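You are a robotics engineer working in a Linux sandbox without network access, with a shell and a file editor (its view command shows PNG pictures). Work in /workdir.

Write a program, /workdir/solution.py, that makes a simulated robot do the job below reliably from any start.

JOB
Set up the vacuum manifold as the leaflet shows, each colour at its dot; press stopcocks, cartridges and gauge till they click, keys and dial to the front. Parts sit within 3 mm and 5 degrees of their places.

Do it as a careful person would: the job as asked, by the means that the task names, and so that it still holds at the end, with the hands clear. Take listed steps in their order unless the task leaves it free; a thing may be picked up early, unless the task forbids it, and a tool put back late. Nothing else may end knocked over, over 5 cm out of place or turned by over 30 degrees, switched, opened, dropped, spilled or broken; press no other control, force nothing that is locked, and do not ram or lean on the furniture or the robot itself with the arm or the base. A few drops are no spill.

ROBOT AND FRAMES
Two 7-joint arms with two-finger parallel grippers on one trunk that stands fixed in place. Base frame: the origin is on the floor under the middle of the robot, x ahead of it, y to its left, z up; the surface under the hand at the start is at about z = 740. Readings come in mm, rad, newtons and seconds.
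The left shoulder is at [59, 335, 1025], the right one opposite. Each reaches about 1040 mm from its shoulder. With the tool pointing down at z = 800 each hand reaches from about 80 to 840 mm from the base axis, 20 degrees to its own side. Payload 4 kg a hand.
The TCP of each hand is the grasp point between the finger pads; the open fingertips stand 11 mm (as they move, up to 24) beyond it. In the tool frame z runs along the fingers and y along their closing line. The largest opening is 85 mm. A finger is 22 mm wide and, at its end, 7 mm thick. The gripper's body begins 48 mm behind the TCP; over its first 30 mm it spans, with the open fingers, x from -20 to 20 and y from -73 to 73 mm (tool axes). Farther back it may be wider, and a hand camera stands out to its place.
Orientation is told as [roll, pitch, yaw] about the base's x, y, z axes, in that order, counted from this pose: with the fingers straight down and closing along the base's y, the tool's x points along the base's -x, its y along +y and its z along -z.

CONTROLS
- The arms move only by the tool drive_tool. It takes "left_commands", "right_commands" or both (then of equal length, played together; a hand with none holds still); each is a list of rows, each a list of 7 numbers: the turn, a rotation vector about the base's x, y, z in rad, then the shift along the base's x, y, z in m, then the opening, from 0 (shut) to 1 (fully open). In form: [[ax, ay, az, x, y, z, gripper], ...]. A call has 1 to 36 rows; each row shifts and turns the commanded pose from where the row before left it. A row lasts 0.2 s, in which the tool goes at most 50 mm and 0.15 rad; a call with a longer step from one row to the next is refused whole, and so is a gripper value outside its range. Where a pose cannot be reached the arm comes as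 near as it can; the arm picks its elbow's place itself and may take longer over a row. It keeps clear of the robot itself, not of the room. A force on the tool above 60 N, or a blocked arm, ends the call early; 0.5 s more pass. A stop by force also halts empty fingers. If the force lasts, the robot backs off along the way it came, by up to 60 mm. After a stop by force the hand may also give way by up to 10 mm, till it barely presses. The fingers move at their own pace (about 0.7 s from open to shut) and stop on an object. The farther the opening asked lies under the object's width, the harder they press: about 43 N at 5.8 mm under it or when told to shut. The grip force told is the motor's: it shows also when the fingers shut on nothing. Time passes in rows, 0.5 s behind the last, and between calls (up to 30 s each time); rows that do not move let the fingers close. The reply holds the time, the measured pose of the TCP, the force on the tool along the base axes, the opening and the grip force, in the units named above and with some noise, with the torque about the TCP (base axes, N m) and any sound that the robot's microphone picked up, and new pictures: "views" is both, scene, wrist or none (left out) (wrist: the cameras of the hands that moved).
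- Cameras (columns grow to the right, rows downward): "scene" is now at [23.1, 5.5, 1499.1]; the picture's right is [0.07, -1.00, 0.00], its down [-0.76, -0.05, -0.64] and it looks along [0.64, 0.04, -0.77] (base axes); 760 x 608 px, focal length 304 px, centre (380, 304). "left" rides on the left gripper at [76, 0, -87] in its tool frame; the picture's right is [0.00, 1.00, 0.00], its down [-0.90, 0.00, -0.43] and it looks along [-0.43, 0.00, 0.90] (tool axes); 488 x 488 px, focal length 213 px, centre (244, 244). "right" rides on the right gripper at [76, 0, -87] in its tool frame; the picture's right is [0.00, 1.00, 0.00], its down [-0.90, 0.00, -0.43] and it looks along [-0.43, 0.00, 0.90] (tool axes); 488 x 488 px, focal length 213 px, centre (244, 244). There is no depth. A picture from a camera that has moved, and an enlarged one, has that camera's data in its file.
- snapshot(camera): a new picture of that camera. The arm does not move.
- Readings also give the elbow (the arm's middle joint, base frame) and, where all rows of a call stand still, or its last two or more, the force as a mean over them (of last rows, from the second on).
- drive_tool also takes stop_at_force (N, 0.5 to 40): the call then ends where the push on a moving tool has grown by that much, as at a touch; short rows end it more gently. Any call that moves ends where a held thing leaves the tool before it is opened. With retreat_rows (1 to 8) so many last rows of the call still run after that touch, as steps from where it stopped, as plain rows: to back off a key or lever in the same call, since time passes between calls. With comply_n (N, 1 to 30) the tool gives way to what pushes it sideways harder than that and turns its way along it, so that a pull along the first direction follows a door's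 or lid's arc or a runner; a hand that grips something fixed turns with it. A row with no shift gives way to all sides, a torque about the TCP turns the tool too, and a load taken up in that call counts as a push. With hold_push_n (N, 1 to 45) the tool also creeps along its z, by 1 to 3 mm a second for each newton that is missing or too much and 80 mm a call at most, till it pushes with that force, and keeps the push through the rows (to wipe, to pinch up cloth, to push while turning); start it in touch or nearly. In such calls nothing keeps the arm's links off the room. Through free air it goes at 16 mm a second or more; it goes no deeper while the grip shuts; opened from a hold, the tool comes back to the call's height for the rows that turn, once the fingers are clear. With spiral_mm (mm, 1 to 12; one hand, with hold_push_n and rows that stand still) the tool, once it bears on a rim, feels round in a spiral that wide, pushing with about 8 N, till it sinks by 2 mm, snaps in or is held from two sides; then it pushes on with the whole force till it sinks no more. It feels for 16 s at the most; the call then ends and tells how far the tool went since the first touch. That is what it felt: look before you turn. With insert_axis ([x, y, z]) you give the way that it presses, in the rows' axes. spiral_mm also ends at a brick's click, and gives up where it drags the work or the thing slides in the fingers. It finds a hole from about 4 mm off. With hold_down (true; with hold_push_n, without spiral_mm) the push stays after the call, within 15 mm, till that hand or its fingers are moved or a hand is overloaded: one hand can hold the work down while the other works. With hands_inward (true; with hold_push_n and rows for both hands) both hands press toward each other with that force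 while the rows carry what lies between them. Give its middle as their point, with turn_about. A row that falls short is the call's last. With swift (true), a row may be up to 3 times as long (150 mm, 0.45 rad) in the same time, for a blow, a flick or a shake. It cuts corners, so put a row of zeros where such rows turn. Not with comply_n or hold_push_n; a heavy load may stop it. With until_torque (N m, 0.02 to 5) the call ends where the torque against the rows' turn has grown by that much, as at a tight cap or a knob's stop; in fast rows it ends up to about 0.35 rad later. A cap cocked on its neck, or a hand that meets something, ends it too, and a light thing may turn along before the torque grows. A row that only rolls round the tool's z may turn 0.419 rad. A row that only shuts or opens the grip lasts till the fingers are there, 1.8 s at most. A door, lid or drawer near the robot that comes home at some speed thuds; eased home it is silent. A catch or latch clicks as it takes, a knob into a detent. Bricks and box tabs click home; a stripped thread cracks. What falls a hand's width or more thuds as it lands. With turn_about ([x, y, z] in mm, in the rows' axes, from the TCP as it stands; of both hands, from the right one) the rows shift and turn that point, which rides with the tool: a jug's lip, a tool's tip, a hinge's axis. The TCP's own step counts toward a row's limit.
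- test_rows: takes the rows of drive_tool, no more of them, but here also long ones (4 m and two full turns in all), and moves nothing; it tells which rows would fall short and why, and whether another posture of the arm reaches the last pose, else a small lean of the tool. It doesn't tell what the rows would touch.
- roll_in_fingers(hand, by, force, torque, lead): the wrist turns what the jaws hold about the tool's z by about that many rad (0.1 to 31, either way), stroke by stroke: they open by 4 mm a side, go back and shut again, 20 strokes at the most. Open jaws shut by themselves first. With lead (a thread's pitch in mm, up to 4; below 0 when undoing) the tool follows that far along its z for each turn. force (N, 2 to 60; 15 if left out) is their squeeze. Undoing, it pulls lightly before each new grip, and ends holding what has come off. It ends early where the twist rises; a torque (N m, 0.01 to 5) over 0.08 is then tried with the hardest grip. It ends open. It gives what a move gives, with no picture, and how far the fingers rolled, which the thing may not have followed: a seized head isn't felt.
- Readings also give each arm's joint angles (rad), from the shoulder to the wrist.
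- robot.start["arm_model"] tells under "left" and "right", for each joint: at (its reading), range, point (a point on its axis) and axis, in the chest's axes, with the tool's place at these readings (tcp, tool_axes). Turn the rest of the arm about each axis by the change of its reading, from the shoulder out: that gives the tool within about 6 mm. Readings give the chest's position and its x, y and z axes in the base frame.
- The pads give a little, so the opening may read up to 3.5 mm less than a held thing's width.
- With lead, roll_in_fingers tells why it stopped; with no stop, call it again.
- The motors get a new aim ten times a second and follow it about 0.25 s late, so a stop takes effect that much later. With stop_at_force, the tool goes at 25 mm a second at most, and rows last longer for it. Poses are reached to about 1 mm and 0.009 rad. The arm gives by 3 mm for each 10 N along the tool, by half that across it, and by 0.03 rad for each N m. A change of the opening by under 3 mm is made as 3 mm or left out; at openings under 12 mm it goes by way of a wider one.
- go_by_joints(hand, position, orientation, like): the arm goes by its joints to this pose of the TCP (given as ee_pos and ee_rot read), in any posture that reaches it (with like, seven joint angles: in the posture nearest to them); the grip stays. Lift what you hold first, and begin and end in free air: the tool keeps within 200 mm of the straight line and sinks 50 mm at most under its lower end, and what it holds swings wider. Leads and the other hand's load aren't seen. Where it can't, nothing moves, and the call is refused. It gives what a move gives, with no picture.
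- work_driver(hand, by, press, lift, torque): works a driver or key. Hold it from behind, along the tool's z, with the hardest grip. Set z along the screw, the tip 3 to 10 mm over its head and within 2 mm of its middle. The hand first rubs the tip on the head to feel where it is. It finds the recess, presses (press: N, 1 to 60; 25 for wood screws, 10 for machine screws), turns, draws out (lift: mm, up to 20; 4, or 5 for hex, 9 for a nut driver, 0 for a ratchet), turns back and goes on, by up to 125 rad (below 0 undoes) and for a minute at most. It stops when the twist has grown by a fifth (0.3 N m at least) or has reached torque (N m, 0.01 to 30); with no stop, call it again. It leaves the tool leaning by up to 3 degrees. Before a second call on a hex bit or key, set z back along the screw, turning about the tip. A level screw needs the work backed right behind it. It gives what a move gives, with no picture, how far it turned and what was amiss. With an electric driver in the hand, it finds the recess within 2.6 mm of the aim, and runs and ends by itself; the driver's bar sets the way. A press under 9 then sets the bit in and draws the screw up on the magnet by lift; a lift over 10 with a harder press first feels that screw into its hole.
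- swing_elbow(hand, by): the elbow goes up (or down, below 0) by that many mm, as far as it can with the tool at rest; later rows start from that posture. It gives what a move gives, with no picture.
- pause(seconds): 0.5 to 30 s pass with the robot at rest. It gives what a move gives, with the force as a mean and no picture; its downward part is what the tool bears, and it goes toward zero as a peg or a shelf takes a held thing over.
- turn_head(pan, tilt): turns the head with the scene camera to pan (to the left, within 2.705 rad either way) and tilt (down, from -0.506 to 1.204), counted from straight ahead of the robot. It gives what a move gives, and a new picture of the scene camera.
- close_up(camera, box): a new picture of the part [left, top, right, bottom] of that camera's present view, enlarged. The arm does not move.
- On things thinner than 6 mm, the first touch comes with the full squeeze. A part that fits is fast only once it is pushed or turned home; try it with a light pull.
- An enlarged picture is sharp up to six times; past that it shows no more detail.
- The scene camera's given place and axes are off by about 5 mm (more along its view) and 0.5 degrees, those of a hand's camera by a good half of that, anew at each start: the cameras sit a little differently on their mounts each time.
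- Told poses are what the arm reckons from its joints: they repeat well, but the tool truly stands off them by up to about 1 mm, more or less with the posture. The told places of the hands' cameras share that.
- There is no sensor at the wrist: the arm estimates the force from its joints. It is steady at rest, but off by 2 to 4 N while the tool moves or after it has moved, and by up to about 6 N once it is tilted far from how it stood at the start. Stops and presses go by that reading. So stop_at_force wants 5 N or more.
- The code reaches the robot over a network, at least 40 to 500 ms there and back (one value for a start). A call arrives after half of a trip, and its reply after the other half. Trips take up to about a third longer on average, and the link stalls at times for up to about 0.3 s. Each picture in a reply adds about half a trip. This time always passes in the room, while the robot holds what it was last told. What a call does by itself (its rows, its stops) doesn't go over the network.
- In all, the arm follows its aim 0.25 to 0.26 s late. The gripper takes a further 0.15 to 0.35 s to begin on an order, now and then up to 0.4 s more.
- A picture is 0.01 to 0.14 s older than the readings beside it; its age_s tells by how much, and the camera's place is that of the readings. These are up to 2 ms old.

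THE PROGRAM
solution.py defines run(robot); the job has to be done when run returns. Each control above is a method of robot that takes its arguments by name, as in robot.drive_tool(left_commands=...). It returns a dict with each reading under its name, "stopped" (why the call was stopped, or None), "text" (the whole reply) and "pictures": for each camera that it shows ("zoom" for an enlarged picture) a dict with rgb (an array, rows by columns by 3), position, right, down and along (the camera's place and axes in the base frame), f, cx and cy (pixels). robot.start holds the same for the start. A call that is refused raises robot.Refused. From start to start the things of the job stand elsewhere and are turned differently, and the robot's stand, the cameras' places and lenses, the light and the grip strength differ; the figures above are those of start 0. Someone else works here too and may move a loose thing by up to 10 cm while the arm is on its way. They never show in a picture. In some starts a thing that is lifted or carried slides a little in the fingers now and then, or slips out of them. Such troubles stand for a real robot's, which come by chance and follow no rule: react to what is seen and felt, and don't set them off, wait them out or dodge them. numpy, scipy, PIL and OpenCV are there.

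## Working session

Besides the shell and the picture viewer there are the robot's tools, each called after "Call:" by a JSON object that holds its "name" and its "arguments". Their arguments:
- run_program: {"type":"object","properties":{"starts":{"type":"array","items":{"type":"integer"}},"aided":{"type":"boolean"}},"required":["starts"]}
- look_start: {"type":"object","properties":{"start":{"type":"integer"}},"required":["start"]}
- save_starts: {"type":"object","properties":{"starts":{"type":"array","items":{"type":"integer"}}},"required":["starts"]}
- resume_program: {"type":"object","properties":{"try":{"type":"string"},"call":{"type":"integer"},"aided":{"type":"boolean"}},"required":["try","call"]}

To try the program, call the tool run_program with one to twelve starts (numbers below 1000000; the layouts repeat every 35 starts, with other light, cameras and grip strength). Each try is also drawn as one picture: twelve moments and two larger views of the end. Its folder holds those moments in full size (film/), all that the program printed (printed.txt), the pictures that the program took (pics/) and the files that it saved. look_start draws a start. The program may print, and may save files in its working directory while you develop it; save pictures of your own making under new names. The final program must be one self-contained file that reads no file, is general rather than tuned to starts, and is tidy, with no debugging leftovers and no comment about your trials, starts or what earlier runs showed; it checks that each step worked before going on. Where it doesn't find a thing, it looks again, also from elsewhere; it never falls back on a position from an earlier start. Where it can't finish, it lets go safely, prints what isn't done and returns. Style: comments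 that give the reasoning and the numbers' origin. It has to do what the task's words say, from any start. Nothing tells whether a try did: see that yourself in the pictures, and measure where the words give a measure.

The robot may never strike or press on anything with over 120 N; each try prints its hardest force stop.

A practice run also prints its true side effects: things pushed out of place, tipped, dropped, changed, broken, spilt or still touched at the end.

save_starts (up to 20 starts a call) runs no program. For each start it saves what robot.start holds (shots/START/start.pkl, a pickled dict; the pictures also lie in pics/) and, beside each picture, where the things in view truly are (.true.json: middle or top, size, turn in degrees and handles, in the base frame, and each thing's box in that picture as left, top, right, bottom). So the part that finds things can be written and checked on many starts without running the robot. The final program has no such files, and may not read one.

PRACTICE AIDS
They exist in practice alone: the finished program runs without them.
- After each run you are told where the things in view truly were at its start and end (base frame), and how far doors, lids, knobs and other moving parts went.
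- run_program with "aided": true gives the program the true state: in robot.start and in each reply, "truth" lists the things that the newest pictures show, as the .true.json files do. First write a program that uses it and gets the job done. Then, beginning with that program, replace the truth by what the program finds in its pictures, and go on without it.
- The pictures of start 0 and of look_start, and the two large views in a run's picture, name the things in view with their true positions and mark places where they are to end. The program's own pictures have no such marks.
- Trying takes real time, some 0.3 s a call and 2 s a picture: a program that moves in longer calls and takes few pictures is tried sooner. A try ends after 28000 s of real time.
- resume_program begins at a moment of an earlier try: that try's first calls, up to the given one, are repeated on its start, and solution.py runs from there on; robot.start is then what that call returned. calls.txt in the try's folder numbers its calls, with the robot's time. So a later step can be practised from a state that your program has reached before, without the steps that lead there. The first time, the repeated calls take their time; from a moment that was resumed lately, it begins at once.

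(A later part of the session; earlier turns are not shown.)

```bash
cd /workdir; cat src/a_geometry.py src/b_models.py
```

```text
import itertools
from collections import namedtuple
from functools import lru_cache

import cv2
import numpy as np
from scipy.optimize import linear_sum_assignment
from scipy.spatial.transform import Rotation

# ------------------------------------------------------------------ geometry
# Lengths are in mm; a pose is a 4 x 4 matrix, or a stack of them.

X, Y, Z = np.eye(3)
rad = np.radians


def pose(shift=(0, 0, 0), turn=(0, 0, 0)):
    """The pose with this origin and this rotation vector."""
    shift, turn = np.broadcast_arrays(np.asarray(shift, float), np.asarray(turn, float))
    out = np.zeros(shift.shape[:-1] + (4, 4))
    rotation = Rotation.from_rotvec(turn.reshape(-1, 3).copy()).as_matrix()
    out[..., :3, :3] = rotation.reshape(shift.shape + (3,))
    out[..., :3, 3] = shift
    out[..., 3, 3] = 1
    return out


def spin(angle, axis=Z):
    return pose(turn=np.multiply.outer(angle, axis))


def origin(at):
    return at[..., :3, 3]


def rotvec(at):
    return Rotation.from_matrix(at[..., :3, :3]).as_rotvec()


def heading(at):
    return np.arctan2(at[..., 1, 0], at[..., 0, 0])


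def attitude(at):
    """The pose's rotation alone."""
    return pose(-origin(at)) @ at


def tilt(at):
    return np.arccos(np.clip(at[..., 2, 2], -1, 1))


def carry(at, points):
    return np.asarray(points, float) @ at[..., :3, :3].swapaxes(-1, -2) + (
        origin(at) if at.ndim == 2 else origin(at)[..., None, :])


def raised(at, height):
    return pose(np.multiply.outer(height, Z)) @ at


def norm(v):
    return np.linalg.norm(v, axis=-1)


def unit(v):
    return v / np.maximum(norm(v), 1e-12)[..., None]


def dot(a, b):
    return (a * b).sum(-1)


def wrapped(angle):
    return (angle + np.pi) % (2 * np.pi) - np.pi


def circle(count):
    return np.arange(count) * 2 * np.pi / count


inv = np.linalg.inv

# Paints as they look on a level surface once the table is balanced to its own value.
PAINTS = {
    'table': (150, 140, 115), 'red': (180, 45, 40), 'yellow': (195, 155, 25),
    'green': (50, 125, 70), 'blue': (45, 80, 150), 'black': (38, 38, 38),
    'white': (205, 203, 195), 'slate': (62, 66, 72), 'grey': (120, 132, 130),
    'glass': (120, 142, 146), 'frost': (135, 138, 128), 'brass': (150, 110, 25),
    'hole': (70, 70, 68), 'hand': (45, 44, 42), 'any': (128, 128, 128)}
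PAINT = {name: i for i, name in enumerate(PAINTS)}
RGB = np.array(list(PAINTS.values()), float)


class Shape:
    """A union of boxes and cylinders (along their own z), each with a paint."""

    def __init__(self, at, half, round_, paint):
        self.at, self.half, self.round, self.paint = at, half, round_, paint

    def __add__(self, other):
        return Shape(*(np.concatenate(pair) for pair in zip(self.fields(), other.fields())))

    def __getitem__(self, which):
        return Shape(*(field[which] for field in self.fields()))

    def fields(self):
        return self.at, self.half, self.round, self.paint

    def moved(self, by):
        return Shape(by @ self.at, self.half, self.round, self.paint)

    def corners(self):
        """For each solid 32 points whose hull it fills."""
        a = np.arange(0.5, 32) * np.pi / 8
        drum = np.c_[np.cos(a), np.sin(a), np.repeat((-1, 1), 16)]
        unit_solids = np.where(self.round[:, None, None], drum, np.sign(drum))
        return carry(self.at, unit_solids * self.half[:, None])

    def distance(self, points):
        """Signed distance of each solid (rows) from each point (columns)."""
        q = abs((points - origin(self.at)[:, None]) @ self.at[:, :3, :3])
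        radial = np.hypot(q[self.round, :, 0], q[self.round, :, 1])
        q[self.round, :, 0], q[self.round, :, 1] = radial, -np.inf
        q -= self.half[:, None]
        return norm(np.maximum(q, 0)) + np.minimum(q.max(-1), 0)

    def cast(self, eye, rays):
        """Depth, paint and expected colour of what each ray meets first."""
        axes = self.at[:, :3, :3]
        start = (eye - origin(self.at))[:, None] @ axes
        way = rays @ axes + 1e-12
        a, b = (-self.half[:, None] - start) / way, (self.half[:, None] - start) / way
        enter, leave = np.minimum(a, b), np.maximum(a, b)
        s, w = start[self.round, :, :2], way[self.round, :, :2]
        middle = -dot(s, w) / dot(w, w)
        chord = middle ** 2 - (dot(s, s) - self.half[self.round, :1] ** 2) / dot(w, w)
        root = np.sqrt(np.maximum(chord, 0))
        enter[self.round, :, :2] = np.where(chord > 0, middle - root, np.inf)[..., None]
        leave[self.round, :, :2] = (middle + root)[..., None]
        depth = enter.max(-1)
        depth[(depth > leave.min(-1)) | (depth < 0)] = np.inf
        glass = self.paint == PAINT['glass']
        opaque = np.where(glass[:, None], np.inf, depth)
        ray, first = np.arange(len(rays)), opaque.argmin(0)
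        hit = np.isfinite(opaque[first, ray])
        face = enter[first, ray].argmax(-1)
        # The light comes from above: upright faces are about 30 % darker.
        level = abs(axes[first, 2, face]) * (~self.round[first] | (face == 2))
        colour = np.where(hit[:, None], RGB[self.paint[first]] * (0.7 + 0.3 * level)[:, None],
                          RGB[PAINT['table']])
        # Each pane lets about two thirds of what is behind it through.
        panes = (depth[glass] < opaque[first, ray]).sum(0)
        colour += (1 - 0.67 ** panes)[:, None] * (RGB[PAINT['glass']] - colour)
        paint = np.where(hit, self.paint[first], np.where(panes, PAINT['glass'], PAINT['table']))
        return np.where(hit, opaque[first, ray], depth.min(0)), paint, colour

    def outline(self, eye, step):
        """Points about `step` apart on all edges and silhouettes, their directions, and the
        radius with which the surface curves away from each."""
        points, ways, curves = [], [], []
        for at, half, round_, _ in zip(*self.fields()):
            lines = []
            if round_:
                count = int(np.clip(2 * np.pi * half[0] / step, 16, 90))
                a = circle(count)
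                for z in (1, -1) if half[2] > 0.3 else (1,):
                    points.append(carry(at, np.c_[np.cos(a), np.sin(a), z + 0 * a] * half))
                    ways.append(np.c_[-np.sin(a), np.cos(a), 0 * a] @ at[:3, :3].T)
                    curves += [0] * count
                ex, ey, _ = (eye - origin(at)) @ at[:3, :3]
                wide = np.arccos(min(1, half[0] / max(np.hypot(ex, ey), 1e-9)))
                for a in np.arctan2(ey, ex) + np.array([wide, -wide]):
                    lines.append((np.array([np.cos(a), np.sin(a), 0]), 2))
            else:
                for axis, a, b in itertools.product(range(3), (1, -1), (1, -1)):
                    lines.append((np.roll([0, a, b], axis), axis))
            for middle, axis in lines:
                count = int(min(2 * half[axis] / step, 60))
                along = np.linspace(-1, 1, 2 * count + 1)[1::2] * max(half[axis] - 1, 0)
                points.append(carry(at, middle * half + np.outer(along, np.eye(3)[axis])))
                ways.append(np.tile(at[:3, axis], (count, 1)))
                curves += [half[0] * round_] * count
        return np.vstack(points), np.vstack(ways), np.array(curves)

    def skin(self, step):
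        """Points about `step` apart all over the surface."""
        points = []
        for at, half, round_, _ in zip(*self.fields()):
            ticks = [np.linspace(-1, 1, int(np.ceil(2 * h / step)) + 1) for h in half]
            q = np.stack(np.meshgrid(*ticks), -1).reshape(-1, 3)
            q = q[abs(q).max(1) == 1]
            if round_:
                q[:, :2] = unit(q[:, :2]) * abs(q[:, :2]).max(1, keepdims=True)
            points.append(carry(at, q * half))
        return np.vstack(points)


def box(xs, ys, zs, paint, round_=False):
    span = np.array([xs, ys, zs], float)
    return Shape(pose(span.mean(1))[None], np.ptp(span, axis=1)[None] / 2,
                 np.array([round_]), np.array([PAINT[paint]]))


def rod(radius, zs, paint, x=0, y=0):
    return box((x - radius, x + radius), (y - radius, y + radius), zs, paint, round_=True)


def disc(radius, z, paint, x=0, y=0):
    return rod(radius, (z - 0.1, z + 0.05), paint, x, y)


def both(half):
    return -half, half


def union(shapes):
    return sum(shapes, box((0, 0), (0, 0), (0, 0), 'any')[:0])


# -------------------------------------------------------------------- things
# All sizes were measured on the parts. Each part has its origin under its middle (or at its
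# tip), z up, and its front (dots, key, dial) toward -y.

TABLE_Z = 740
COLOURS = ('red', 'yellow', 'green', 'blue', 'black')     # the leaflet's order, from the left
STATION = {colour: -88.2 + 34 * i for i, colour in enumerate(COLOURS)}
GAUGE_STATION = 90
RACK_TOP = 15.5
# The racks by their lengths: the holes for stopcocks and gauge, and those for cartridges.
SLOTS = {273: [*(-100.2 + 42 * np.arange(5)), 111.8], 242: -84.0 + 42 * np.arange(5)}
# How far a part goes into its seat: the height at which a miss stops it.
ENTRY = {'vial': 18, 'chamber': 7, 'plate': 5, 'stopcock': 7, 'gauge': 8.5, 'cartridge': 7}
PUSH_FITS = {'stopcock': 1.2, 'gauge': 1.2, 'cartridge': 3.3}   # how proud each stands till it clicks
ROUND = ('vial', 'cartridge')
LEAFLET_LEAN = rad(25)


def base_shape():
    shapes = [box(both(135), both(55), (0, 14), 'slate'),
              box(both(107.5), both(23.5), (14, 21), 'black'),
              box((-104.3, 66), both(15), (21, 39), 'white'),
              box((135, 155), (16, 24), (3, 11), 'any')]
    for colour, x in STATION.items():
        shapes += [disc(9.2, 39, 'hole', x), disc(7.9, 14.3, 'white', x, -42),
                   disc(6, 14.4, colour, x, -42)]
    return union(shapes)


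def chamber_shape():
    # The rim shows about three times as strongly as a wall, so it counts as two more panes.
    return union(wall for zs in ((0, 70), (69.8, 70), (69.8, 70)) for side in (1, -1) for wall in (
        box(both(113), (24 * side, 29 * side), zs, 'glass'),
        box((108 * side, 113 * side), both(24), zs, 'glass')))


def plate_shape():
    shapes = [box(both(113), both(29), (5, 17), 'white'), box(both(107), both(23), (0, 5), 'any'),
              rod(8.6, (17, 28), 'brass', GAUGE_STATION), disc(6, 28, 'any', GAUGE_STATION)]
    for colour, x in STATION.items():
        shapes += [rod(6.5, (17, 26), colour, x), disc(4.5, 26, 'any', x),
                   disc(4.8, 17.2, colour, x, -20.6)]
    return union(shapes)


def vial_shape(colour):
    # The thick round glass scatters what is behind it, so it looks frosted.
    return union([rod(9, (0, 27.9), 'frost'), rod(9.1, (27.9, 45.7), colour), rod(9, (45.7, 52), 'frost')])


def stopcock_shape(colour):
    return union([rod(2.9, (0, 7), 'any'), rod(6.8, (7, 23), 'white'),
                  rod(6.8, (23, 31.9), colour), disc(4.5, 31.9, 'any'),
                  box(both(2), (-16.7, -9.9), (9.3, 24.8), colour),
                  box(both(2), (-9.9, -6), (13.2, 19.8), 'any')])


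def cartridge_shape(colour):
    return union([rod(2.9, (0, 7), 'any'), rod(7.5, (7, 22), 'white'), rod(7.5, (22, 36), 'frost'),
                  rod(7.8, (36, 52), colour), rod(7.5, (52, 59), 'frost'),
                  rod(10.5, (59, 62), colour), disc(6, 62, 'frost')])


def gauge_shape():
    facing_front = pose((0, 0, 43.6), (np.pi / 2, 0, 0))
    case = rod(22, both(8), 'black') + disc(20, 8, 'white')
    return union([rod(4.8, (0, 8.5), 'any'), rod(8.2, (8.5, 16.5), 'brass'),
                  rod(3.7, (16.5, 22), 'any'), case.moved(facing_front)])


def rack_shape(length):
    return union([box(both(length / 2), both(24.6), (0, RACK_TOP), 'grey')]
                 + [disc(3.8, RACK_TOP, 'hole', x) for x in SLOTS[length][:5]])


def leaflet_shape():
    # An A3 board that leans back; only its white margin is of one colour.
    margin = [box(both(211), (0, 3), (0, 10), 'white')] + [
        box((202 * side, 211 * side), (0, 3), (10, 120), 'white') for side in (1, -1)]
    print_ = box(both(202), (0, 3), (10, 120), 'any') + box(both(211), (0, 3), (120, 298), 'any')
    return union(margin + [print_]).moved(spin(-LEAFLET_LEAN, X))


def finger_reach(width):
    """How far the fingertips stand beyond the TCP: they swing on 57.5 mm links."""
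    return np.sqrt(57.5 ** 2 - (width / 2 - 5.5) ** 2) - 33


def fingers_shape(width):
    tip, gap = finger_reach(width), width / 2
    return union(part for side in (1, -1) for part in (
        box(both(11), (side * gap, side * (gap + 7.5)), (tip - 38, tip), 'hand'),
        box(both(7), (side * (gap + 7.5), side * (gap + 14)), (tip - 45, tip - 6.5), 'hand')))


def wrist_shape(width):
    """The hand behind the fingers: knuckles, links, body, plug, camera, wrist."""
    tip, gap = finger_reach(width), width / 2
    knuckles = [box(both(19.5), (side * gap, side * (gap + 34)), (-60, tip - 40), 'hand')
                for side in (1, -1)]
    return union(knuckles + [
        box(both(20), both(73), (-90, tip - 62), 'hand'), rod(38, (-130, -78), 'hand'),
        box((-56, -30), both(22), (-128, -79), 'hand'), box((62, 102), both(17), (-122, -92), 'hand'),
        box((0, 100), both(46), (-190, -130), 'hand'), rod(47, (-350, -130), 'hand')])


class Thing:
    """Something in the room. While it is not `found`, `at` is where it was last."""

    def __init__(self, kind, shape, colour=None, at=None):
        self.kind, self.shape, self.colour = kind, shape, colour
        self.name = f'{colour} {kind}' if colour else kind
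        self.found, self.at = at is not None, np.eye(4) if at is None else at
        self.host = None        # what it stands in, if it is not loose
        self.home = None        # the rack's slot that it came from

    def copy(self, shape=None):
        """A stand-in to try poses with."""
        other = Thing(self.kind, shape or self.shape, self.colour, self.at)
        other.host = self.host
        return other

    @property
    def known(self):
        return self.found and (self.host is None or self.host.known)

    @property
    def seen(self):
        """Whether it has been found before."""
        return self.at[2, 3] > 0

    @property
    def small(self):
        return self.size < 100

    @property
    def fallen(self):
        return tilt(self.at) > rad(30)

    @property
    def placed(self):
        return self.shape.moved(self.at)

    @property
    def middle(self):
        corners = self.shape.corners().reshape(-1, 3)
        return carry(self.at, (corners.min(0) + corners.max(0)) / 2)

    @property
    def size(self):
        return np.ptp(self.shape.corners().reshape(-1, 3), axis=0).max()

    @property
    def height(self):
        return self.shape.corners()[..., 2].max()

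    @property
    def root(self):
        return self.host.root if self.host else self

    def stances(self, tilt_, step):
        """Ways to come to rest at this tilt, turned so that its ends are 2 `step` mm apart from one
        to the next. The middle is over the origin, and the lowest point level with it, unless that
        is a tip, which stands only in a hole."""
        headings = circle(int(np.pi / 2 * self.size / step))
        rolls = circle(1 if self.kind in ROUND or tilt_ % np.pi == 0 else 4)
        poses = (spin(headings)[:, None] @ spin(tilt_, Y) @ spin(rolls)).reshape(-1, 4, 4)
        corners = carry(poses, self.shape.corners().reshape(-1, 3))
        sunk = ENTRY[self.kind] * (self.kind in PUSH_FITS and tilt_ == 0)
        return pose(-np.c_[(corners.min(1) + corners.max(1))[:, :2] / 2,
                           corners[..., 2].min(1) + sunk]) @ poses

    def rests_on(self, other):
        return self is other or (self.host is not None and self.host.rests_on(other))


class Seat:
    """A place for a part: a pose in a host's frame, or on the table if there is no host.
    `turns` is the number of equally good ways round."""

    def __init__(self, host, local, turns=1, clicks=False):
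        self.host, self.local, self.turns, self.clicks = host, local, turns, clicks

    @property
    def at(self):
        return self.host.at @ self.local if self.host else self.local

    @property
    def frame(self):
        """What the seat is measured by: its host, unless that is small or of glass."""
        return self.host.host if self.host and self.host.kind in ('chamber', 'stopcock') else self.host

    @property
    def poses(self):
        return self.at @ spin(circle(self.turns))

    def nearest(self, at):
        """The way round that is closest to this pose."""
        return min(self.poses, key=lambda goal: norm(rotvec(inv(goal) @ at)))
```

```bash
cd /workdir; cat src/c_vision.py
```

```text
# -------------------------------------------------------------------- vision
# Things are first found by their colours (search), then measured by their edges (fit).

def evidence_table():
    """How much a pixel's label speaks for (+1) or against (-1) the paint expected there."""
    table = 2 * np.eye(len(PAINT)) - 1
    for paint, label, worth in (
            ('brass', 'yellow', 1), ('blue', 'slate', -0.5), ('frost', 'glass', 1),
            ('frost', 'grey', 0.5), ('frost', 'white', 0), ('frost', 'table', -0.5),
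            ('glass', 'grey', 0.5), ('glass', 'white', 0), ('white', 'glass', 0.5),
            ('white', 'grey', 0.2), ('grey', 'glass', 0.5), ('grey', 'slate', 0.5),
            ('black', 'slate', 0.7), ('black', 'grey', -0.5), ('slate', 'black', 0.7),
            ('slate', 'grey', 0.4), ('slate', 'glass', 0), ('hand', 'black', 1),
            ('hand', 'slate', 1), ('hole', 'black', 1), ('hole', 'slate', 1)):
        table[PAINT[paint], PAINT[label]] = worth
    table[PAINT['any']] = table[:, PAINT['any']] = 0
    return table.astype(np.float32)


EVIDENCE = evidence_table()


def classify(rgb):
    """Labels each pixel. Ratios of channels are used, since shade leaves them alone."""
    r, g, b = np.moveaxis(np.log(cv2.GaussianBlur(rgb, (0, 0), 0.8) + 8), -1, 0)
    redder, bluer = r - g, b - g
    hue = np.degrees(np.arctan2(bluer + 0.04, redder))
    vivid = np.hypot(redder, bluer + 0.04) > 0.33      # the table has 0.16, the paints 0.7 up
    cool = bluer - redder + 0.25                       # table 0, glass 0.1, racks 0.25, blue 0.7 up
    light = np.exp(g) - 8
    rules = (('red', vivid & (abs(hue) < 45)), ('yellow', vivid & (abs(hue + 80) <= 35)),
             ('green', vivid & (abs(hue + 150) < 35)), ('blue', (cool > 0.58) & (hue > 90)),
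             ('table', (cool < 0.055) & (light > 50)), ('black', light < 50),
             ('slate', light < 88), ('white', light > 168), ('glass', cool < 0.18))
    return np.select([rule for _, rule in rules], [PAINT[name] for name, _ in rules],
                     PAINT['grey']).astype(np.uint8)


class Camera:
    """What is known of a camera beyond its told place: its mount's error and colour cast."""

    def __init__(self, shift, turn):
        self.doubt = np.diag([shift] * 3 + [rad(turn)] * 3)
        self.mount = np.eye(4)
        self.gain = np.ones(3)


class View:
    """One picture. `blind` is the part of the robot that may stand in it."""

    def __init__(self, picture, camera, blind):
        self.camera, self.blind = camera, blind
        self.raw = cv2.GaussianBlur(np.asarray(picture['rgb'], np.float32), (0, 0), 0.8)
        self.size = np.array(self.raw.shape[1::-1])
        axes = np.array([picture['right'], picture['down'], picture['along']]).T
        self.told = pose(picture['position'], Rotation.from_matrix(axes).as_rotvec())
        self.focal = float(picture['f'])
        self.centre = np.array([picture['cx'], picture['cy']], float) - 0.5
        self.rgb = self.labels = None

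    @property
    def at(self):
        return self.told @ self.camera.mount

    def pixel(self, points):
        q = (points - origin(self.at)) @ self.at[:3, :3]
        return self.centre + self.focal * q[..., :2] / np.maximum(q[..., 2:], 1)

    def rays(self, pixels):
        q = (pixels - self.centre) / self.focal
        return unit(np.concatenate([q, np.ones_like(q[..., :1])], -1)) @ self.at[:3, :3].T

    def on_level(self, pixels, z):
        rays = self.rays(pixels)
        return origin(self.at) + rays * (z - self.at[2, 3]) / np.minimum(rays[..., 2:], -1e-3)

    def inside(self, pixels):
        return ((pixels > 3) & (pixels < self.size - 4)).all(-1)

    def shows(self, thing):
        """Whether the thing can be measured here. A vial seen along its axis is all but invisible,
        and from close by the chamber shows one end only, through its own glass."""
        sight = thing.middle - origin(self.at)
        if thing.kind == 'vial' and abs(unit(sight) @ thing.at[:3, 2]) > np.cos(rad(18)):
            return False
        return self.inside(self.pixel(thing.middle)) and (thing.kind != 'chamber' or norm(sight) > 180)

    def scale(self, point):
        """Pixels per mm at this point."""
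        return self.focal / max((point - origin(self.at)) @ self.at[:3, 2], 1)

    def within(self, shape, low, high):
        """The solids that may show between these two pixels."""
        q = self.pixel(shape.corners())
        return shape[((q.max(1) > low) & (q.min(1) < high)).all(-1)]

    def balance(self, scene):
        """Takes out exposure and colour cast, by the table and the white things in view."""
        q = np.stack(np.meshgrid(*np.linspace(4, self.size - 5, 36).T), -1).reshape(-1, 2)
        _, paint, expected = (scene + self.blind).cast(origin(self.at), self.rays(q))
        seen = self.raw[q[:, 1].astype(int), q[:, 0].astype(int)] + 1
        table = (paint == PAINT['table']) & in_work_area(self.on_level(q, TABLE_Z))
        white = (paint == PAINT['white']) & (expected[:, 1] > 190)
        for known in (table, table | white):
            if known.sum() > 100:
                self.camera.gain = np.median(expected[known] / seen[known], 0)
                break
        self.rgb = self.raw * self.camera.gain.astype(np.float32)
        self.labels = classify(self.rgb)
        return self

    def unexplained(self, known):
        """The labels, with all wiped that the known solids account for."""
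        labels = np.pad(self.labels[1:-1, 1:-1], 1, constant_values=PAINT['any'])
        known = self.within(known + self.blind, 0, self.size)
        for paint in np.unique(known.paint):
            cover = np.zeros_like(labels)
            for corners in known[known.paint == paint].corners():
                if ((corners - origin(self.at)) @ self.at[:3, 2]).min() > 5:
                    hull = cv2.convexHull(self.pixel(corners).astype(np.int32))
                    cv2.fillConvexPoly(cover, hull, 1)
            cover = cv2.dilate(cover, np.ones((5, 5), np.uint8)) > 0
            if paint != PAINT['hand']:
                cover &= (EVIDENCE[paint] > 0)[labels]
            labels[cover] = PAINT['any']
        return labels


WORK_AREA = np.array([(300, -450), (960, 680)])     # the part of the table the hands can serve


def in_work_area(points):
    return ((points[..., :2] > WORK_AREA[0]) & (points[..., :2] < WORK_AREA[1])).all(-1)


def template(view, thing, at):
    """Points on what shows of the thing and on the table round it, with their paints.
    Each paint has the same say; but a part's own colour has as much as all the others, and a
    big thing's small colour marks share one."""
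    shape, eye = thing.shape.moved(at), origin(view.at)
    rng = np.random.default_rng(0)
    solid = np.resize(np.flatnonzero(shape.paint != PAINT['hole']), 900)
    aims, luck = rng.uniform(-1, 1, (900, 3)), rng.random(900)
    # A third of the aims stray up to 7 mm outside, and some of those past a long thing's ends.
    aims[:, 0] = np.where((luck < 0.05) & (shape.half[solid, 0] > 100), np.sign(aims[:, 0]), aims[:, 0])
    aims *= shape.half[solid] + 7 * (luck[:, None] < 0.35)
    aims = carry(shape.at[solid], aims[:, None])[:, 0]
    rays = unit(aims - eye)
    depth, paint, _ = shape.cast(eye, rays)
    depth = np.where(np.isfinite(depth), depth, (TABLE_Z - eye[2]) / np.minimum(rays[:, 2], -1e-3))
    mute = [PAINT['any'], PAINT['hole']] + [PAINT['table']] * (thing.host is not None)
    own, marks = PAINT.get(thing.colour), [PAINT[colour] for colour in COLOURS[:4]]
    group = np.where(np.isin(paint, marks) & (paint != own), -1, paint)
    kinds = [p for p in np.unique(group) if (group == p).sum() > 5 and p not in mute]
    if own in kinds and len(kinds) > 1:
        kinds = [p for other in kinds if other != own for p in (own, other)]
    # The paints take turns, so that the first few points already tell a lot.
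    pools = {p: itertools.cycle(np.flatnonzero(group == p)) for p in kinds}
    order = np.array([next(pools[p]) for p in itertools.islice(itertools.cycle(kinds), 140)], int)
    return (eye + rays * depth[:, None])[order] - origin(at), paint[order]


def matches(view, labels, thing, stances, places, slack=0):
    """The best of all stances (poses), each shifted to all places, as (score, pose), best first.
    A score runs from -1 to 1 and is 0 for what is hidden. A paint may show `slack` mm off its
    place. Most places are dropped after a few points."""
    paints = np.unique([*thing.shape.paint, PAINT['table']])
    reach = np.ones((2 * int(slack * view.scale(places.mean(0))) + 1,) * 2, np.uint8)
    worth = np.array([cv2.dilate(EVIDENCE[paint][labels], reach) for paint in paints])
    results = []
    for stance in stances:
        points, paint = template(view, thing, pose(places.mean(0)) @ stance)
        layer = np.searchsorted(paints, paint)
        spots, total = places + origin(stance), np.zeros(len(places))
        for a, b in ((0, 10), (10, 26), (26, 60), (60, None)):
            keep = np.argsort(-total, kind='stable')[:max(len(total) // 6, 60) if a else None]
            spots, total = spots[keep], total[keep]
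            q = np.clip(np.rint(view.pixel(spots[:, None] + points[a:b])), 0, view.size - 1).astype(int)
            total += worth[layer[a:b], q[..., 1], q[..., 0]].sum(1)
        results += zip(total / max(len(points), 1), pose(spots) @ attitude(stance))
    return sorted(results, key=lambda result: -result[0])


def search(view, labels, thing, stances, places, step):
    """The best (score, pose), for places `step` mm apart. The five best matches that differ
    are gone over again more finely."""
    leads = []
    for _, at in matches(view, labels, thing, stances, places, 0.8 * step):
        if len(leads) < 5 and all(norm(origin(at) - origin(lead)) > 15 or
                                  norm(rotvec(at @ inv(lead))) > 0.3 for lead in leads):
            leads.append(at)
    turns = spin(rad(sorted(np.arange(-6, 7, 1.5), key=abs) if not thing.small else [0]))
    return max((matches(view, labels, thing, turns @ attitude(at), grid(origin(at), 2 * step, 1))[0]
                for at in leads), key=lambda result: result[0])


def grid(centre, radius, step):
    ticks = np.arange(-(radius // step), radius // step + 1) * step
    offsets = np.stack(np.meshgrid(ticks, ticks, [0.0]), -1).reshape(-1, 3)
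    offsets = offsets[np.argsort(norm(offsets), kind='stable')]     # ties go to the middle
    return centre + offsets[norm(offsets) <= radius * 1.05]


# Points of a thing's model, the normals (in the camera's frame) of the planes through the eye in
# which they were seen, their worth, and the worth of all that were looked for.
Sighting = namedtuple('Sighting', 'view thing points normals worth sought')


def edges(view, thing, others, span):
    """Looks for the thing's edges within `span` pixels of where they are expected."""
    eye, shape, scale = origin(view.at), thing.placed, view.scale(origin(thing.at))
    points, ways, curves = shape.outline(eye, 4 / scale)
    q = view.pixel(points)
    points, ways, curves, q = (a[view.inside(q)] for a in (points, ways, curves, q))
    if not len(q):
        return Sighting(view, thing, points, points, np.zeros(0), 0)
    along = unit(view.pixel(points + 0.01 * ways) - q)
    across = along[:, ::-1] * (-1, 1)
    # An edge counts if nothing hides it and its two sides should differ in colour.
    scene = shape + view.within(others + view.blind, q.min(0) - 2, q.max(0) + 2)
    depth, paint, colour = (np.split(a, 2) for a in scene.cast(
        eye, view.rays(np.vstack([q + 1.5 * across, q - 1.5 * across]))))
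    contrast = colour[0] - colour[1]
    bulge = np.sqrt(3 * curves / scale) / np.maximum(norm(np.cross(ways, unit(points - eye))), 0.1)
    use = ((np.minimum(*depth) > norm(points - eye) - 1 - 5 / scale - bulge) & (norm(contrast) > 10)
           & ~np.isin(paint, [PAINT['any'], PAINT['hand']]).any(0))
    # Glass bends and mirrors what is behind it: of such things only a band's edges, and a flat
    # pane's against the table, are quite as modelled.
    plain = (np.isin(paint, PAINT.get(thing.colour)).any(0)
             | np.isin(paint, [PAINT['table'], PAINT['glass']]).all(0))
    worth = use * np.where(plain | (thing.kind not in ('vial', 'chamber')), 1, 0.15)
    # Points on parallel edges err alike, so each direction counts as 20 readings at the most.
    direction = abs(ways @ thing.at[:3, :3]).argmax(1)
    worth *= 20 / np.maximum(np.bincount(direction, worth, 3), 20)[direction]
    points, q, along, across, contrast, worth = (
        a[use] for a in (points, q, along, across, contrast, worth))
    if not len(q):
        return Sighting(view, thing, points, points, worth, 0)
    steps = np.arange(-span - 1, span + 2)
    line = q[:, None] + steps[:, None] * across[:, None]
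    profile = sum(cv2.remap(view.rgb, (line + k * along[:, None]).astype(np.float32), None,
                            cv2.INTER_LINEAR, borderMode=cv2.BORDER_REPLICATE)
                  for k in (-1.2, 0, 1.2)) / 3
    slope = np.gradient(dot(profile, unit(contrast)[:, None]), axis=1)[:, 1:-1]
    before, here, after = slope[:, :-2], slope[:, 1:-1], slope[:, 2:]
    merit = np.where((here >= before) & (here >= after), np.sqrt(np.maximum(here, 0)), 0)
    pick = np.arange(len(q)), (merit * np.exp(-(steps[2:-2] / span) ** 2 / 0.72)).argmax(1)
    before, here, after = before[pick], here[pick], after[pick]
    offset = steps[2:-2][pick[1]] + np.clip(
        0.5 * (before - after) / np.minimum(before - 2 * here + after, -1e-6), -0.5, 0.5)
    seen = (merit[pick] > 0) & (here > np.maximum(1, 0.04 * norm(contrast)))
    q = q + offset[:, None] * across
    normals = unit(np.cross(view.rays(q), view.rays(q + along)))
    return Sighting(view, thing, carry(inv(thing.at), points[seen]), normals[seen] @ view.at[:3, :3],
                    worth[seen], worth.sum())


def freedom(at, slides, turns, about=None):
    """The small motions open to a thing, as columns in its own frame; each is given in the
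    room's axes, as long as it is likely to be."""
    lever = np.zeros(3) if about is None else origin(at) - about
    columns = [(s, np.zeros(3)) for s in slides] + [(np.cross(w, lever), w) for w in turns]
    return (np.array(columns, float) @ at[:3, :3]).reshape(-1, 6).T


def fit(views, loose, others, spans, cameras=(), leads=()):
    """Moves the loose things ({thing: freedom}) and the cameras' mounts till the models' edges
    lie on the pictures'. Each round looks for them anew, but the first may be given as `leads`.
    Gives for each thing the share of its edges found within 1.5 pixels."""
    motions = {**loose, **{camera: camera.doubt for camera in cameras}}
    ends = np.cumsum([0] + [m.shape[1] for m in motions.values()])
    cells = {key: slice(a, b) for key, a, b in zip(motions, ends, ends[1:])}
    starts = {key: key.at if key in loose else key.mount for key in motions}
    state = np.zeros(ends[-1])
    for span in spans:
        sightings, leads = leads or [
            edges(view, thing, union([others] + [t.placed for t in loose if t is not thing]), span)
            for view, thing in itertools.product(views, loose)], ()
        for _ in range(4):
            # Gauss-Newton with Cauchy weights; a reading is good to a sixth of the span.
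            stiffness, pull = np.eye(len(state)), -state
            tally = {thing: np.zeros(2) for thing in loose}
            for view, thing, points, normals, worth, sought in sightings:
                link = inv(view.at) @ thing.at
                seen = carry(link, points)
                normals = normals * (view.focal / np.maximum(seen[:, 2:], 1))
                miss, own = dot(seen, normals), normals @ link[:3, :3]
                slopes = np.zeros((len(miss), len(state)))
                slopes[:, cells[thing]] = np.c_[own, np.cross(points, own)] @ loose[thing]
                if view.camera in cells:
                    slopes[:, cells[view.camera]] = -np.c_[
                        normals, np.cross(seen, normals)] @ view.camera.doubt
                weight = worth / ((span / 6) ** 2 + miss ** 2)
                stiffness += slopes.T * weight @ slopes
                pull = pull - slopes.T @ (weight * miss)
                tally[thing] += worth[abs(miss) < 1.5].sum(), sought
            state = state + np.linalg.solve(stiffness, pull)
            for key, motion in motions.items():
                moved = starts[key] @ pose(*np.split(motion @ state[cells[key]], 2))
                setattr(key, 'at' if key in loose else 'mount', moved)
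    return {thing: found / max(sought, 10) for thing, (found, sought) in tally.items()}
```

```bash
cd /workdir; cat src/d_plan.py src/e_hand.py
```

```text
# ------------------------------------------------------------------ planning

DOWN = spin(np.pi, Y)                       # the tool with its fingers down, closing along y
UPPER_ARM, FOREARM, WRIST_TO_TCP = 421, 314, 310        # from the robot's arm model
LENS = (76, 0, -87)                         # the hand's camera in the tool's frame


def wrist_of(tools):
    return origin(tools) - WRIST_TO_TCP * tools[..., :3, 2]


def posture(shoulder, tools):
    """For an arm with its elbow up: the wrist as seen from the shoulder, the wrist's bend, and
    the last joint's twist, which is 0 with the camera on the outer side."""
    wrist = wrist_of(tools) - shoulder
    stretch, way = norm(wrist)[..., None], unit(wrist)
    cosine = np.clip((FOREARM ** 2 + stretch ** 2 - UPPER_ARM ** 2) / (2 * FOREARM * stretch), -1, 1)
    forearm = way * cosine - unit(Z - way * way[..., 2:]) * np.sqrt(1 - cosine ** 2)
    x, y, z = (dot(forearm, tools[..., :3, i]) for i in range(3))
    return wrist, np.arccos(np.clip(z, -1, 1)), np.arctan2(y, x)


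def strain(shoulder, tools):
    """A cost that is 0 in easy postures and infinite past the limits of fine control: an arm
    all but straight, a wrist over the shoulder, near the trunk or unbent, a joint at its end."""
    wrist, bend, twist = posture(shoulder, tools)
    excess = np.maximum(0, [(value - easy) / (limit - easy) for value, easy, limit in (
        (norm(wrist), 640, 715), (norm(wrist[..., :2]), 400, 320), (wrist[..., 0], 280, 180),
        (bend, 0.7, 0.45), (bend, 1.6, 1.9), (abs(twist), rad(90), rad(145)),
        (tilt(tools @ DOWN), 0, rad(61)))])
    return np.where(excess.max(0) > 1, np.inf, 2 * (excess ** 2).sum(0))


def between(shoulder, start, end):
    """Poses on a way that swings the wrist round the shoulder, and that turns the last joint
    the way it can go, which need not be the shorter one."""
    ends = np.array([start, end])
    wrist, _, twist = posture(shoulder, ends)
    bearing = np.arctan2(wrist[:, 1], wrist[:, 0])
    local = spin(-bearing) @ attitude(ends)
    lean = unit(np.cross(-Z, local[:, :3, 2])) * tilt(local @ DOWN)[:, None]
    yaw = heading(pose(turn=-lean) @ local)
    values = np.c_[bearing, norm(wrist[:, :2]), origin(ends)[:, 2], twist + wrapped(yaw - twist), lean]
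    count = 2 + int(max(norm(origin(end) - origin(start)) / 35, abs(np.diff(values[:, 3]))[0] / 0.1,
                        norm(rotvec(inv(start) @ end)) / 0.1))
    bearing, radius, height, yaw, *lean = np.linspace(*values, count).T
    turns = spin(bearing) @ pose(turn=np.transpose(lean)) @ spin(yaw) @ spin(np.pi, X)
    spots = (shoulder + radius[:, None] * spin(bearing)[:, :3, 0] + WRIST_TO_TCP * turns[:, :3, 2])
    return pose(np.c_[spots[:, :2], height]) @ turns


def pinches(width, bearings, leans, depth):
    """Tool poses that pinch the z axis, with the fingertips' lowest corner at height 0.
    A leaning pad is set so that the axis enters it within `depth` of that height."""
    side = np.where(leans < 0, -1.0, 1.0)[:, None]
    aside = np.minimum(11 * np.cos(leans), depth / np.maximum(np.tan(abs(leans)), 1e-6))[:, None]
    corner = -11 * side * X + finger_reach(width) * Z
    tools = pose(side * aside * X) @ spin(leans, Y) @ DOWN @ pose(-corner)
    return (spin(bearings)[:, None] @ tools).reshape(-1, 4, 4)


ACROSS, ALONG, ANY_WAY = rad([0, 180]), rad([90, 270]), circle(24)
LEANS = rad(np.arange(-52.5, 53, 7.5))
# `spot` is where the fingertips end, in the part's frame: as deep as leaves them clear of its
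# seat. `widths` are the opening when holding and when coming or going. In a grip that is not
# `firm` the part swings when it is pushed.
Grip = namedtuple('Grip', 'spot widths bearings cost leans depth firm', defaults=(0, LEANS, 2, True))
GRIPS = {
    'vial': [Grip((0, 0, 28), (18, 26), ANY_WAY), Grip((0, 0, 38), (18, 26), ANY_WAY, 1)],
    'chamber': [Grip((x, 0, 45), (58, 66), ACROSS, abs(x) / 15) for x in (0, -20, 20, -40, 40)],
    'plate': [Grip((x, 0, 6.8), (58, 66), ACROSS, abs(x) / 15) for x in (0, -20, 20, -40, 40)] + [
        Grip((STATION['blue'], 0, 18.8), (13, 21), ANY_WAY, 4)],
    # The key is too narrow to bear a pad. The fingers go beside it, and open only so far as
    # the next station leaves room; else they take the collar above it.
    'stopcock': [Grip((0, 0, 12), (13.6, 18.5), ALONG),
                 Grip((0, 0, 25.8), (13.6, 21), ANY_WAY, 1, depth=0.5, firm=False)],
    'gauge': [Grip((0, 0, 32), (16, 24), ACROSS), Grip((0, 0, 33), (44, 52), ALONG, 2)],
    # From a lean of 30 degrees on, the pads pass under the flange and hold the barrel along
    # 20 mm; else they meet the flange alone.
    'cartridge': [Grip((0, 0, 15), (15, 27), ANY_WAY, 0, LEANS[abs(LEANS) > rad(29)], 5.5),
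                  Grip((0, 0, 22), (15, 27), ANY_WAY, 0.5, LEANS[abs(LEANS) > rad(44)], 5.5),
                  Grip((0, 0, 45), (20.8, 28), ANY_WAY, firm=False)]}
# Tool poses in a part's frame, with the grip and the cost of each.
Options = namedtuple('Options', 'tools grips costs')


def spread(grips):
    """All the tool poses that these grips allow."""
    groups = [pose(g.spot) @ pinches(g.widths[0], g.bearings, g.leans, g.depth) for g in grips]
    grips = [grip for grip, group in zip(grips, groups) for _ in group]
    return Options(np.concatenate(groups), grips, np.array([grip.cost for grip in grips], float))


@lru_cache
def upright_grasps(kind):
    tools, grips, costs = spread(GRIPS[kind])
    # The camera should see the part's foot, which the gauge's case hides up to 35 degrees.
    _, behind, above = unit(carry(tools, [LENS])[:, 0]).T
    need = {'gauge': 38, 'plate': 0, 'chamber': 0}.get(kind, 25)
    costs += np.clip((rad(need) - np.arccos(above)) / rad(12), 0, 1.5)
    if kind == 'stopcock':      # from behind, the collar hides the key from about 35 degrees on
        costs += np.clip((np.arcsin(behind) - rad(33)) / rad(3), 0, 4)
    return Options(tools, grips, costs)


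def for_pushing(options):
    """The options with a cost on weak grips that outweighs a stopover."""
    return options._replace(costs=options.costs + [11 * (not grip.firm) for grip in options.grips])


def pokes(thing):
    """Ways to press on a part's top: flat with shut fingers, or else with the edge of the
    fingertips, held 6 mm apart so that they bear on the rim and not in the bore."""
    top = (0, 0, thing.height)
    return spread([Grip(top, (0, 0), ANY_WAY, 0, rad([0]), 1),
                   Grip(top, (6, 6), ANY_WAY, 2, rad([-30, -15, 15, 30]), 0)])


def level_frame(kind, at):
    """A fallen part's frame turned so that x runs to its top and y is level; for the gauge, as
    level as a pair of its sides can be."""
    roll = np.arctan2(-at[2, 1], -at[2, 0])
    return spin(np.round(roll / rad(90)) * rad(90) if kind == 'gauge' else roll) @ spin(rad(-90), Y)


def lying_grips(length, radius, corners, middles, widths):
    """Grips in a level frame; the fingertips end 2 mm over what the part lies on, or else 3.5.
    A hand can't lean by more than 60 degrees, so one that is to stand a part up slants by about
    45 and holds it with a corner of the pads. Upright fingers can only move it to a better place:
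    by its sides or, next to a wall, by its two ends."""
    slants = rad([-52.5, -45, -37.5, 37.5, 45, 52.5])
    ways = ([(x, 0, widths, ACROSS, slants, i / 2) for i, x in enumerate(corners)]
            + [(x, 0, own or widths, ACROSS, rad([0]), i) for i, (x, own) in enumerate(middles)]
            + [(length / 2, y, (length, length + 8), ALONG, rad([0]), 2 + abs(y) / 7) for y in (0, -7, 7)])
    return [Grip((x, y, gap - radius), widths, bearings, cost + gap - 2, leans, 0.01, False)
            for x, y, widths, bearings, leans, cost in ways for gap in (2, 3.5)]


BY_TIP = (-4.5, (5.8, 14))
LYING = {'vial': lying_grips(52, 9, (40, 46), ((26, None), (5, None), (47, None)), (18, 26)),
         'stopcock': lying_grips(31.9, 6.8, (28.5, 30, 31.5), ((17, None), (37, None), BY_TIP), (13.6, 21)),
         'cartridge': lying_grips(62, 9, (36, 26), ((30, None), (8, None), (62, (20.8, 28))), (15, 27)),
         'gauge': lying_grips(65.6, 8, (43.6,), ((43.6, None),), (44, 52)),
         'gauge on its rim': lying_grips(65.6, 12, (43.6,), ((43.6, None),), (16, 24))}


def grasps(thing, at):
    """The ways to take a part that stands or lies at this pose."""
    if tilt(at) < rad(30) or not thing.small:
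        return upright_grasps(thing.kind)
    frame = level_frame(thing.kind, at)
    on_rim = thing.kind == 'gauge' and abs(frame[1, 1]) > 0.5
    tools, grips, costs = spread(LYING['gauge on its rim' if on_rim else thing.kind])
    tools = frame @ tools
    if thing.kind == 'stopcock':        # the fingers have to come down past the key
        key = (thing.shape[-2:].skin(2) - np.arange(0, 30, 2)[:, None, None] * at[2, :3]).reshape(-1, 3)
        for i, (tool, grip) in enumerate(zip(tools, grips)):
            if union(map(fingers_shape, grip.widths)).moved(tool).distance(key).min() < 0.8:
                costs[i] = np.inf
    return Options(tools, grips, costs)


@lru_cache
def hand_skin(*widths):
    """Points on the fingers and on the rest of the hand, at all these openings."""
    return (np.vstack([fingers_shape(width).skin(4) for width in widths]),
            wrist_shape(max(widths)).skin(13))


class Heights:
    """Maps of how high things stand, each grown sideways by a margin. A hand that is above them
    can also come and go straight down and up."""

    MARGINS = (2, 4, 8, 15, 25)
    CORNER, SIZE = np.array([100, -700]), np.array([1100, 1600])

    def __init__(self, shape, leaflet):
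        self.to_leaflet = inv(leaflet.at)
        self.maps = {m: np.full(self.SIZE[::-1], TABLE_Z, np.float32) for m in self.MARGINS}
        # A solid whose top slopes is drawn in terraces: each reaches out to the next corners down.
        terraces = []
        for corners in shape.corners():
            tops = np.unique(corners[:, 2].round())[::-1]
            for top, below in zip(tops, tops[1:] if len(tops) > 1 else tops):
                terraces.append((min(top + 0.5, corners[:, 2].max()), corners[corners[:, 2] > below - 0.6]))
        for top, corners in sorted(terraces, key=lambda terrace: terrace[0]):
            hull = cv2.convexHull(np.rint((corners[:, :2] - self.CORNER) * 16).astype(np.int32))
            for margin, heights in self.maps.items():
                cv2.fillConvexPoly(heights, hull, top, shift=4)
                cv2.polylines(heights, [hull], True, top, 2 * margin - 1, shift=4)

    def ground(self, points, margin=2):
        cell = np.clip(np.rint(points[..., :2] - self.CORNER), 0, self.SIZE - 1).astype(int)
        return self.maps[margin][cell[..., 1], cell[..., 0]]

    def lift(self, points, margin):
        """How far these points have to rise to be above everything."""
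        # The leaflet's slope is carried on sideways, 80 mm farther back, to fence off the wall
        # and what stands along it.
        x, y, _ = np.moveaxis(carry(self.to_leaflet, points), -1, 0)
        slope = TABLE_Z + (y + margin + 5 - 80 * (abs(x) > 216 + margin)) / np.tan(LEAFLET_LEAN)
        return (np.maximum(self.ground(points, margin), slope) - points[..., 2]).max(-1)

    def crowding(self, tool, widths):
        """A cost for how close the hand comes to other things while it shuts or opens."""
        fingers, wrist = (carry(tool, skin) for skin in hand_skin(*widths))
        for near, far, cost in zip(self.MARGINS, self.MARGINS[1:], (np.inf, 3, 1.2, 0.4)):
            if self.lift(fingers, near) > -1.2 or self.lift(wrist, far) > -5:
                return cost
        return 0


Plan = namedtuple('Plan', 'cost hand grasp grip goal')


def best_plan(hand, heights, start, goals, options, penalty=0):
    """The cheapest grasp and goal to take a part from `start` (None if it is in the hand).
    Crowding is slow to work out, so it is added in the order of the other costs."""
    tools, grips, costs = options
    total = costs + strain(hand.shoulder, goals[:, None] @ tools) + np.reshape(penalty, (-1, 1))
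    if start is not None:
        total += strain(hand.shoulder, start @ tools)
    best, known = Plan(np.inf, hand, None, None, None), {}
    for g, t in zip(*np.unravel_index(np.argsort(total, axis=None), total.shape)):
        cost = total[g, t]
        if cost >= best.cost:
            break
        for at in (start, goals[g]):
            if at is not None and cost < best.cost:
                tool = at @ tools[t]
                key = (tool.round(2) + 0.0).tobytes(), grips[t].widths
                if key not in known:
                    known[key] = heights.crowding(tool, grips[t].widths)
                cost += known[key]
        if cost < best.cost:
            best = Plan(cost, hand, tools[t], grips[t], g)
    return best

# --------------------------------------------------------------------- hands

class Trouble(Exception):
    """A step did not work. The room's model is left so that it can be tried again."""


class Link:
    """Calls the robot, and keeps its latest readings and the clicks that it has heard."""

    def __init__(self, robot):
        self.robot, self.readings, self.clicks = robot, dict(robot.start), 0

    def __call__(self, control, **arguments):
        try:
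            reply = getattr(self.robot, control)(**arguments)
        except self.robot.Refused as refusal:
            raise Trouble(f'{control} was refused: {refusal}') from refusal
        self.readings.update(reply)
        self.clicks += any(line.startswith('heard') and ('snap' in line or 'click' in line)
                           for line in reply['text'].splitlines())
        return reply


class Hand:
    FULL_WIDTH = 85
    GIVE = 0.7          # mm that the arm yields for each newton, as measured pressing down

    def __init__(self, link, side):
        self.link, self.side = link, side
        self.sign = 1 if side == 'left' else -1
        self.shoulder = np.array([59, 335 * self.sign, 1025])
        self.camera = Camera(shift=3, turn=0.35)
        self.lens = View(link.readings['pictures'][side], self.camera, None)
        self.eye = inv(self.at) @ self.lens.told
        self.opening = self.FULL_WIDTH
        # The thing held, its pose in the tool's frame, and the kind of grip.
        self.load = self.hold = self.style = None
        # Out of the other hand's way, out of the head's view, and short of the side wall.
        spot, yaw = ((380, 560, 1000), 215) if side == 'left' else ((420, -330, 1000), 180)
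        self.rest = pose(spot, rad(yaw) * Z) @ DOWN

    def reading(self, name):
        return np.array(self.link.readings[f'{self.side}_{name}'], float)

    @property
    def at(self):
        turn = Rotation.from_euler('xyz', self.reading('ee_rot')).as_rotvec()
        return pose(self.reading('ee_pos'), turn) @ DOWN

    @property
    def width(self):
        return float(self.reading('grip_width'))

    @property
    def force(self):
        return self.reading('contact_force')

    @property
    def rolls(self):
        """Whether the fingers hold a stopcock's or port's round stem, which they don't square."""
        return self.width < 14.5

    @property
    def resting(self):
        return norm(origin(self.at) - origin(self.rest)) < 20

    @property
    def shape(self):
        return fingers_shape(self.width) + wrist_shape(self.width)

    def rows(self, poses, step=45):
        """Rows that lead through these poses, by at most `step` mm and 0.14 rad a row."""
        rows = []
        for a, b in zip(poses, poses[1:]):
            turn, shift = rotvec(b @ inv(a)), origin(b) - origin(a)
            count = int(max(norm(shift) / step, norm(turn) / 0.14)) + 1
            rows += [[*(turn / count), *(shift / count / 1000), self.opening / self.FULL_WIDTH]] * count
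        return rows

    def drive(self, rows, **options):
        """Plays the rows; tells why they were cut short, if they were."""
        stopped = None
        while rows and not stopped:
            commands = {f'{self.side}_commands': np.array(rows[:36]).tolist()}
            stopped = self.link('drive_tool', views='none', **commands, **options)['stopped']
            rows = rows[36:]
        if self.load:
            self.load.at = self.at @ self.hold
            if self.width < self.style.widths[0] / 3 or 'left the tool' in (stopped or ''):
                thing, self.load = self.load, None
                thing.found = False
                raise Trouble(f'the {thing.name} slipped out of the fingers')
        return stopped

    def take(self, thing, grip):
        self.load, self.hold, self.style = thing, inv(self.at) @ thing.at, grip
        thing.host = None

    def shift(self, by, step=45, **options):
        return self.drive(self.rows([np.eye(4), pose(by)], step), **options)

    def settle(self, goal, tries=3):
        """Closes in on a pose nearby. The motors' aims come in steps of 1 mm and 0.5 degrees,
        so half of that is as near as it is sure to get."""
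        for _ in range(tries):
            miss = origin(goal) - origin(self.at)
            if max(*abs(miss[:2]), abs(miss[2]) / 2) < 0.55 and norm(rotvec(goal @ inv(self.at))) < 0.01:
                return
            if self.drive(self.rows([self.at, goal], 20)):
                raise Trouble(f'the {self.side} hand was stopped')
        if norm(origin(goal) - origin(self.at)) > 2.5:
            raise Trouble(f'the {self.side} hand does not get there')

    def grip(self, opening):
        self.opening = min(opening, self.FULL_WIDTH)
        self.shift((0, 0, 0))

    def sink(self, height):
        """Goes down till it bears with 8 N on something that is expected at about this height.
        The stop makes the arm give way, so that it is left with no load, sideways or down."""
        way = pose(np.outer([self.at[2, 3], min(self.at[2, 3], height + 10), height - 12], Z))
        if not self.drive(self.rows(way[:2], 5) + self.rows(way[1:], 2), stop_at_force=8):
            self.shift((self.at[2, 3] - height + 12) * Z, 8)

    def unload(self, free):
        """Backs off till the push is gone; `free` is the force read before the touch."""
        for _ in range(4):
            push = (self.force - free)[2]
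            if push < 3:
                return
            self.shift(0.9 * self.GIVE * push * Z, 8)

    def wiggle(self, radius):
        """Bears down with about 9 N while it goes twice round a small circle, and eases off."""
        turn = np.arange(17) * np.pi / 4
        way = np.c_[radius * np.cos(turn), radius * np.sin(turn), np.maximum(-3 * np.arange(17), -12)]
        start = origin(self.at)
        aim = origin(self.at) if self.drive(self.rows(pose([0 * Z, *way, way[-1] * Z]))) else start + way[-1] * Z
        self.shift((origin(self.at) - aim) * Z, 8)

    def press(self, free, most, lowest):
        """Pushes down by about 4 N at a time till something clicks, the push is at its most,
        or the hand is under the height `lowest`; then backs off. Tells whether it clicked."""
        clicks, start, aim = self.link.clicks, origin(self.at), origin(self.at)
        for _ in range(25):
            push, at = self.force - free, origin(self.at)
            if self.link.clicks > clicks or push[2] > most or at[2] < lowest:
                break
            # The arm swerves under load, which shows as a side force or as a drift; both are
            # steered against, to keep the push straight.
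            step = np.append((0.15 * push + 0.6 * (start - at))[:2], -3)
            aim = origin(self.at) if self.shift(step, 3) else aim + step
        self.shift(origin(self.at) - aim, 8)
        self.unload(free)
        return self.link.clicks > clicks

    def unwind(self):
        """The last joint starts near one end of its range; this brings it to the middle."""
        spot = np.maximum(origin(self.at), (-np.inf, -np.inf, 1000))
        bearing = np.arctan2(*(spot - self.shoulder)[1::-1])
        self.link('go_by_joints', hand=self.side, position=spot.tolist(),
                  orientation=[0, 0, float(wrapped(bearing + np.pi))],
                  like=[float(-self.sign * bearing), 0.5, 0, 1.5, 0, 1.2, 0])

    def raise_elbow(self):
        """The elbow drifts sideways as the hand turns; the planning counts on it being up."""
        way = unit(wrist_of(self.at) - self.shoulder)
        elbow = self.reading('elbow') - self.shoulder
        if abs(unit(elbow - way * (elbow @ way)) @ unit(np.cross(way, Z))) > np.sin(rad(20)):
            self.link('swing_elbow', hand=self.side, by=150)

    def picture(self, points=None):
        """The whole view, or the square that holds these points, enlarged up to three times."""
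        if points is None:
            return self.link('snapshot', camera=self.side)['pictures'][self.side]
        self.lens.told = self.at @ self.eye
        q, full = self.lens.pixel(points), self.lens.size.min()
        side = int(np.clip(np.ptp(q, axis=0).max(), full / 3, full))
        corner = np.clip((q.min(0) + q.max(0) - side) / 2, 0, full - side).astype(int)
        frame = [*corner.tolist(), *(corner + side).tolist()]
        return self.link('close_up', camera=self.side, box=frame)['pictures']['zoom']
```

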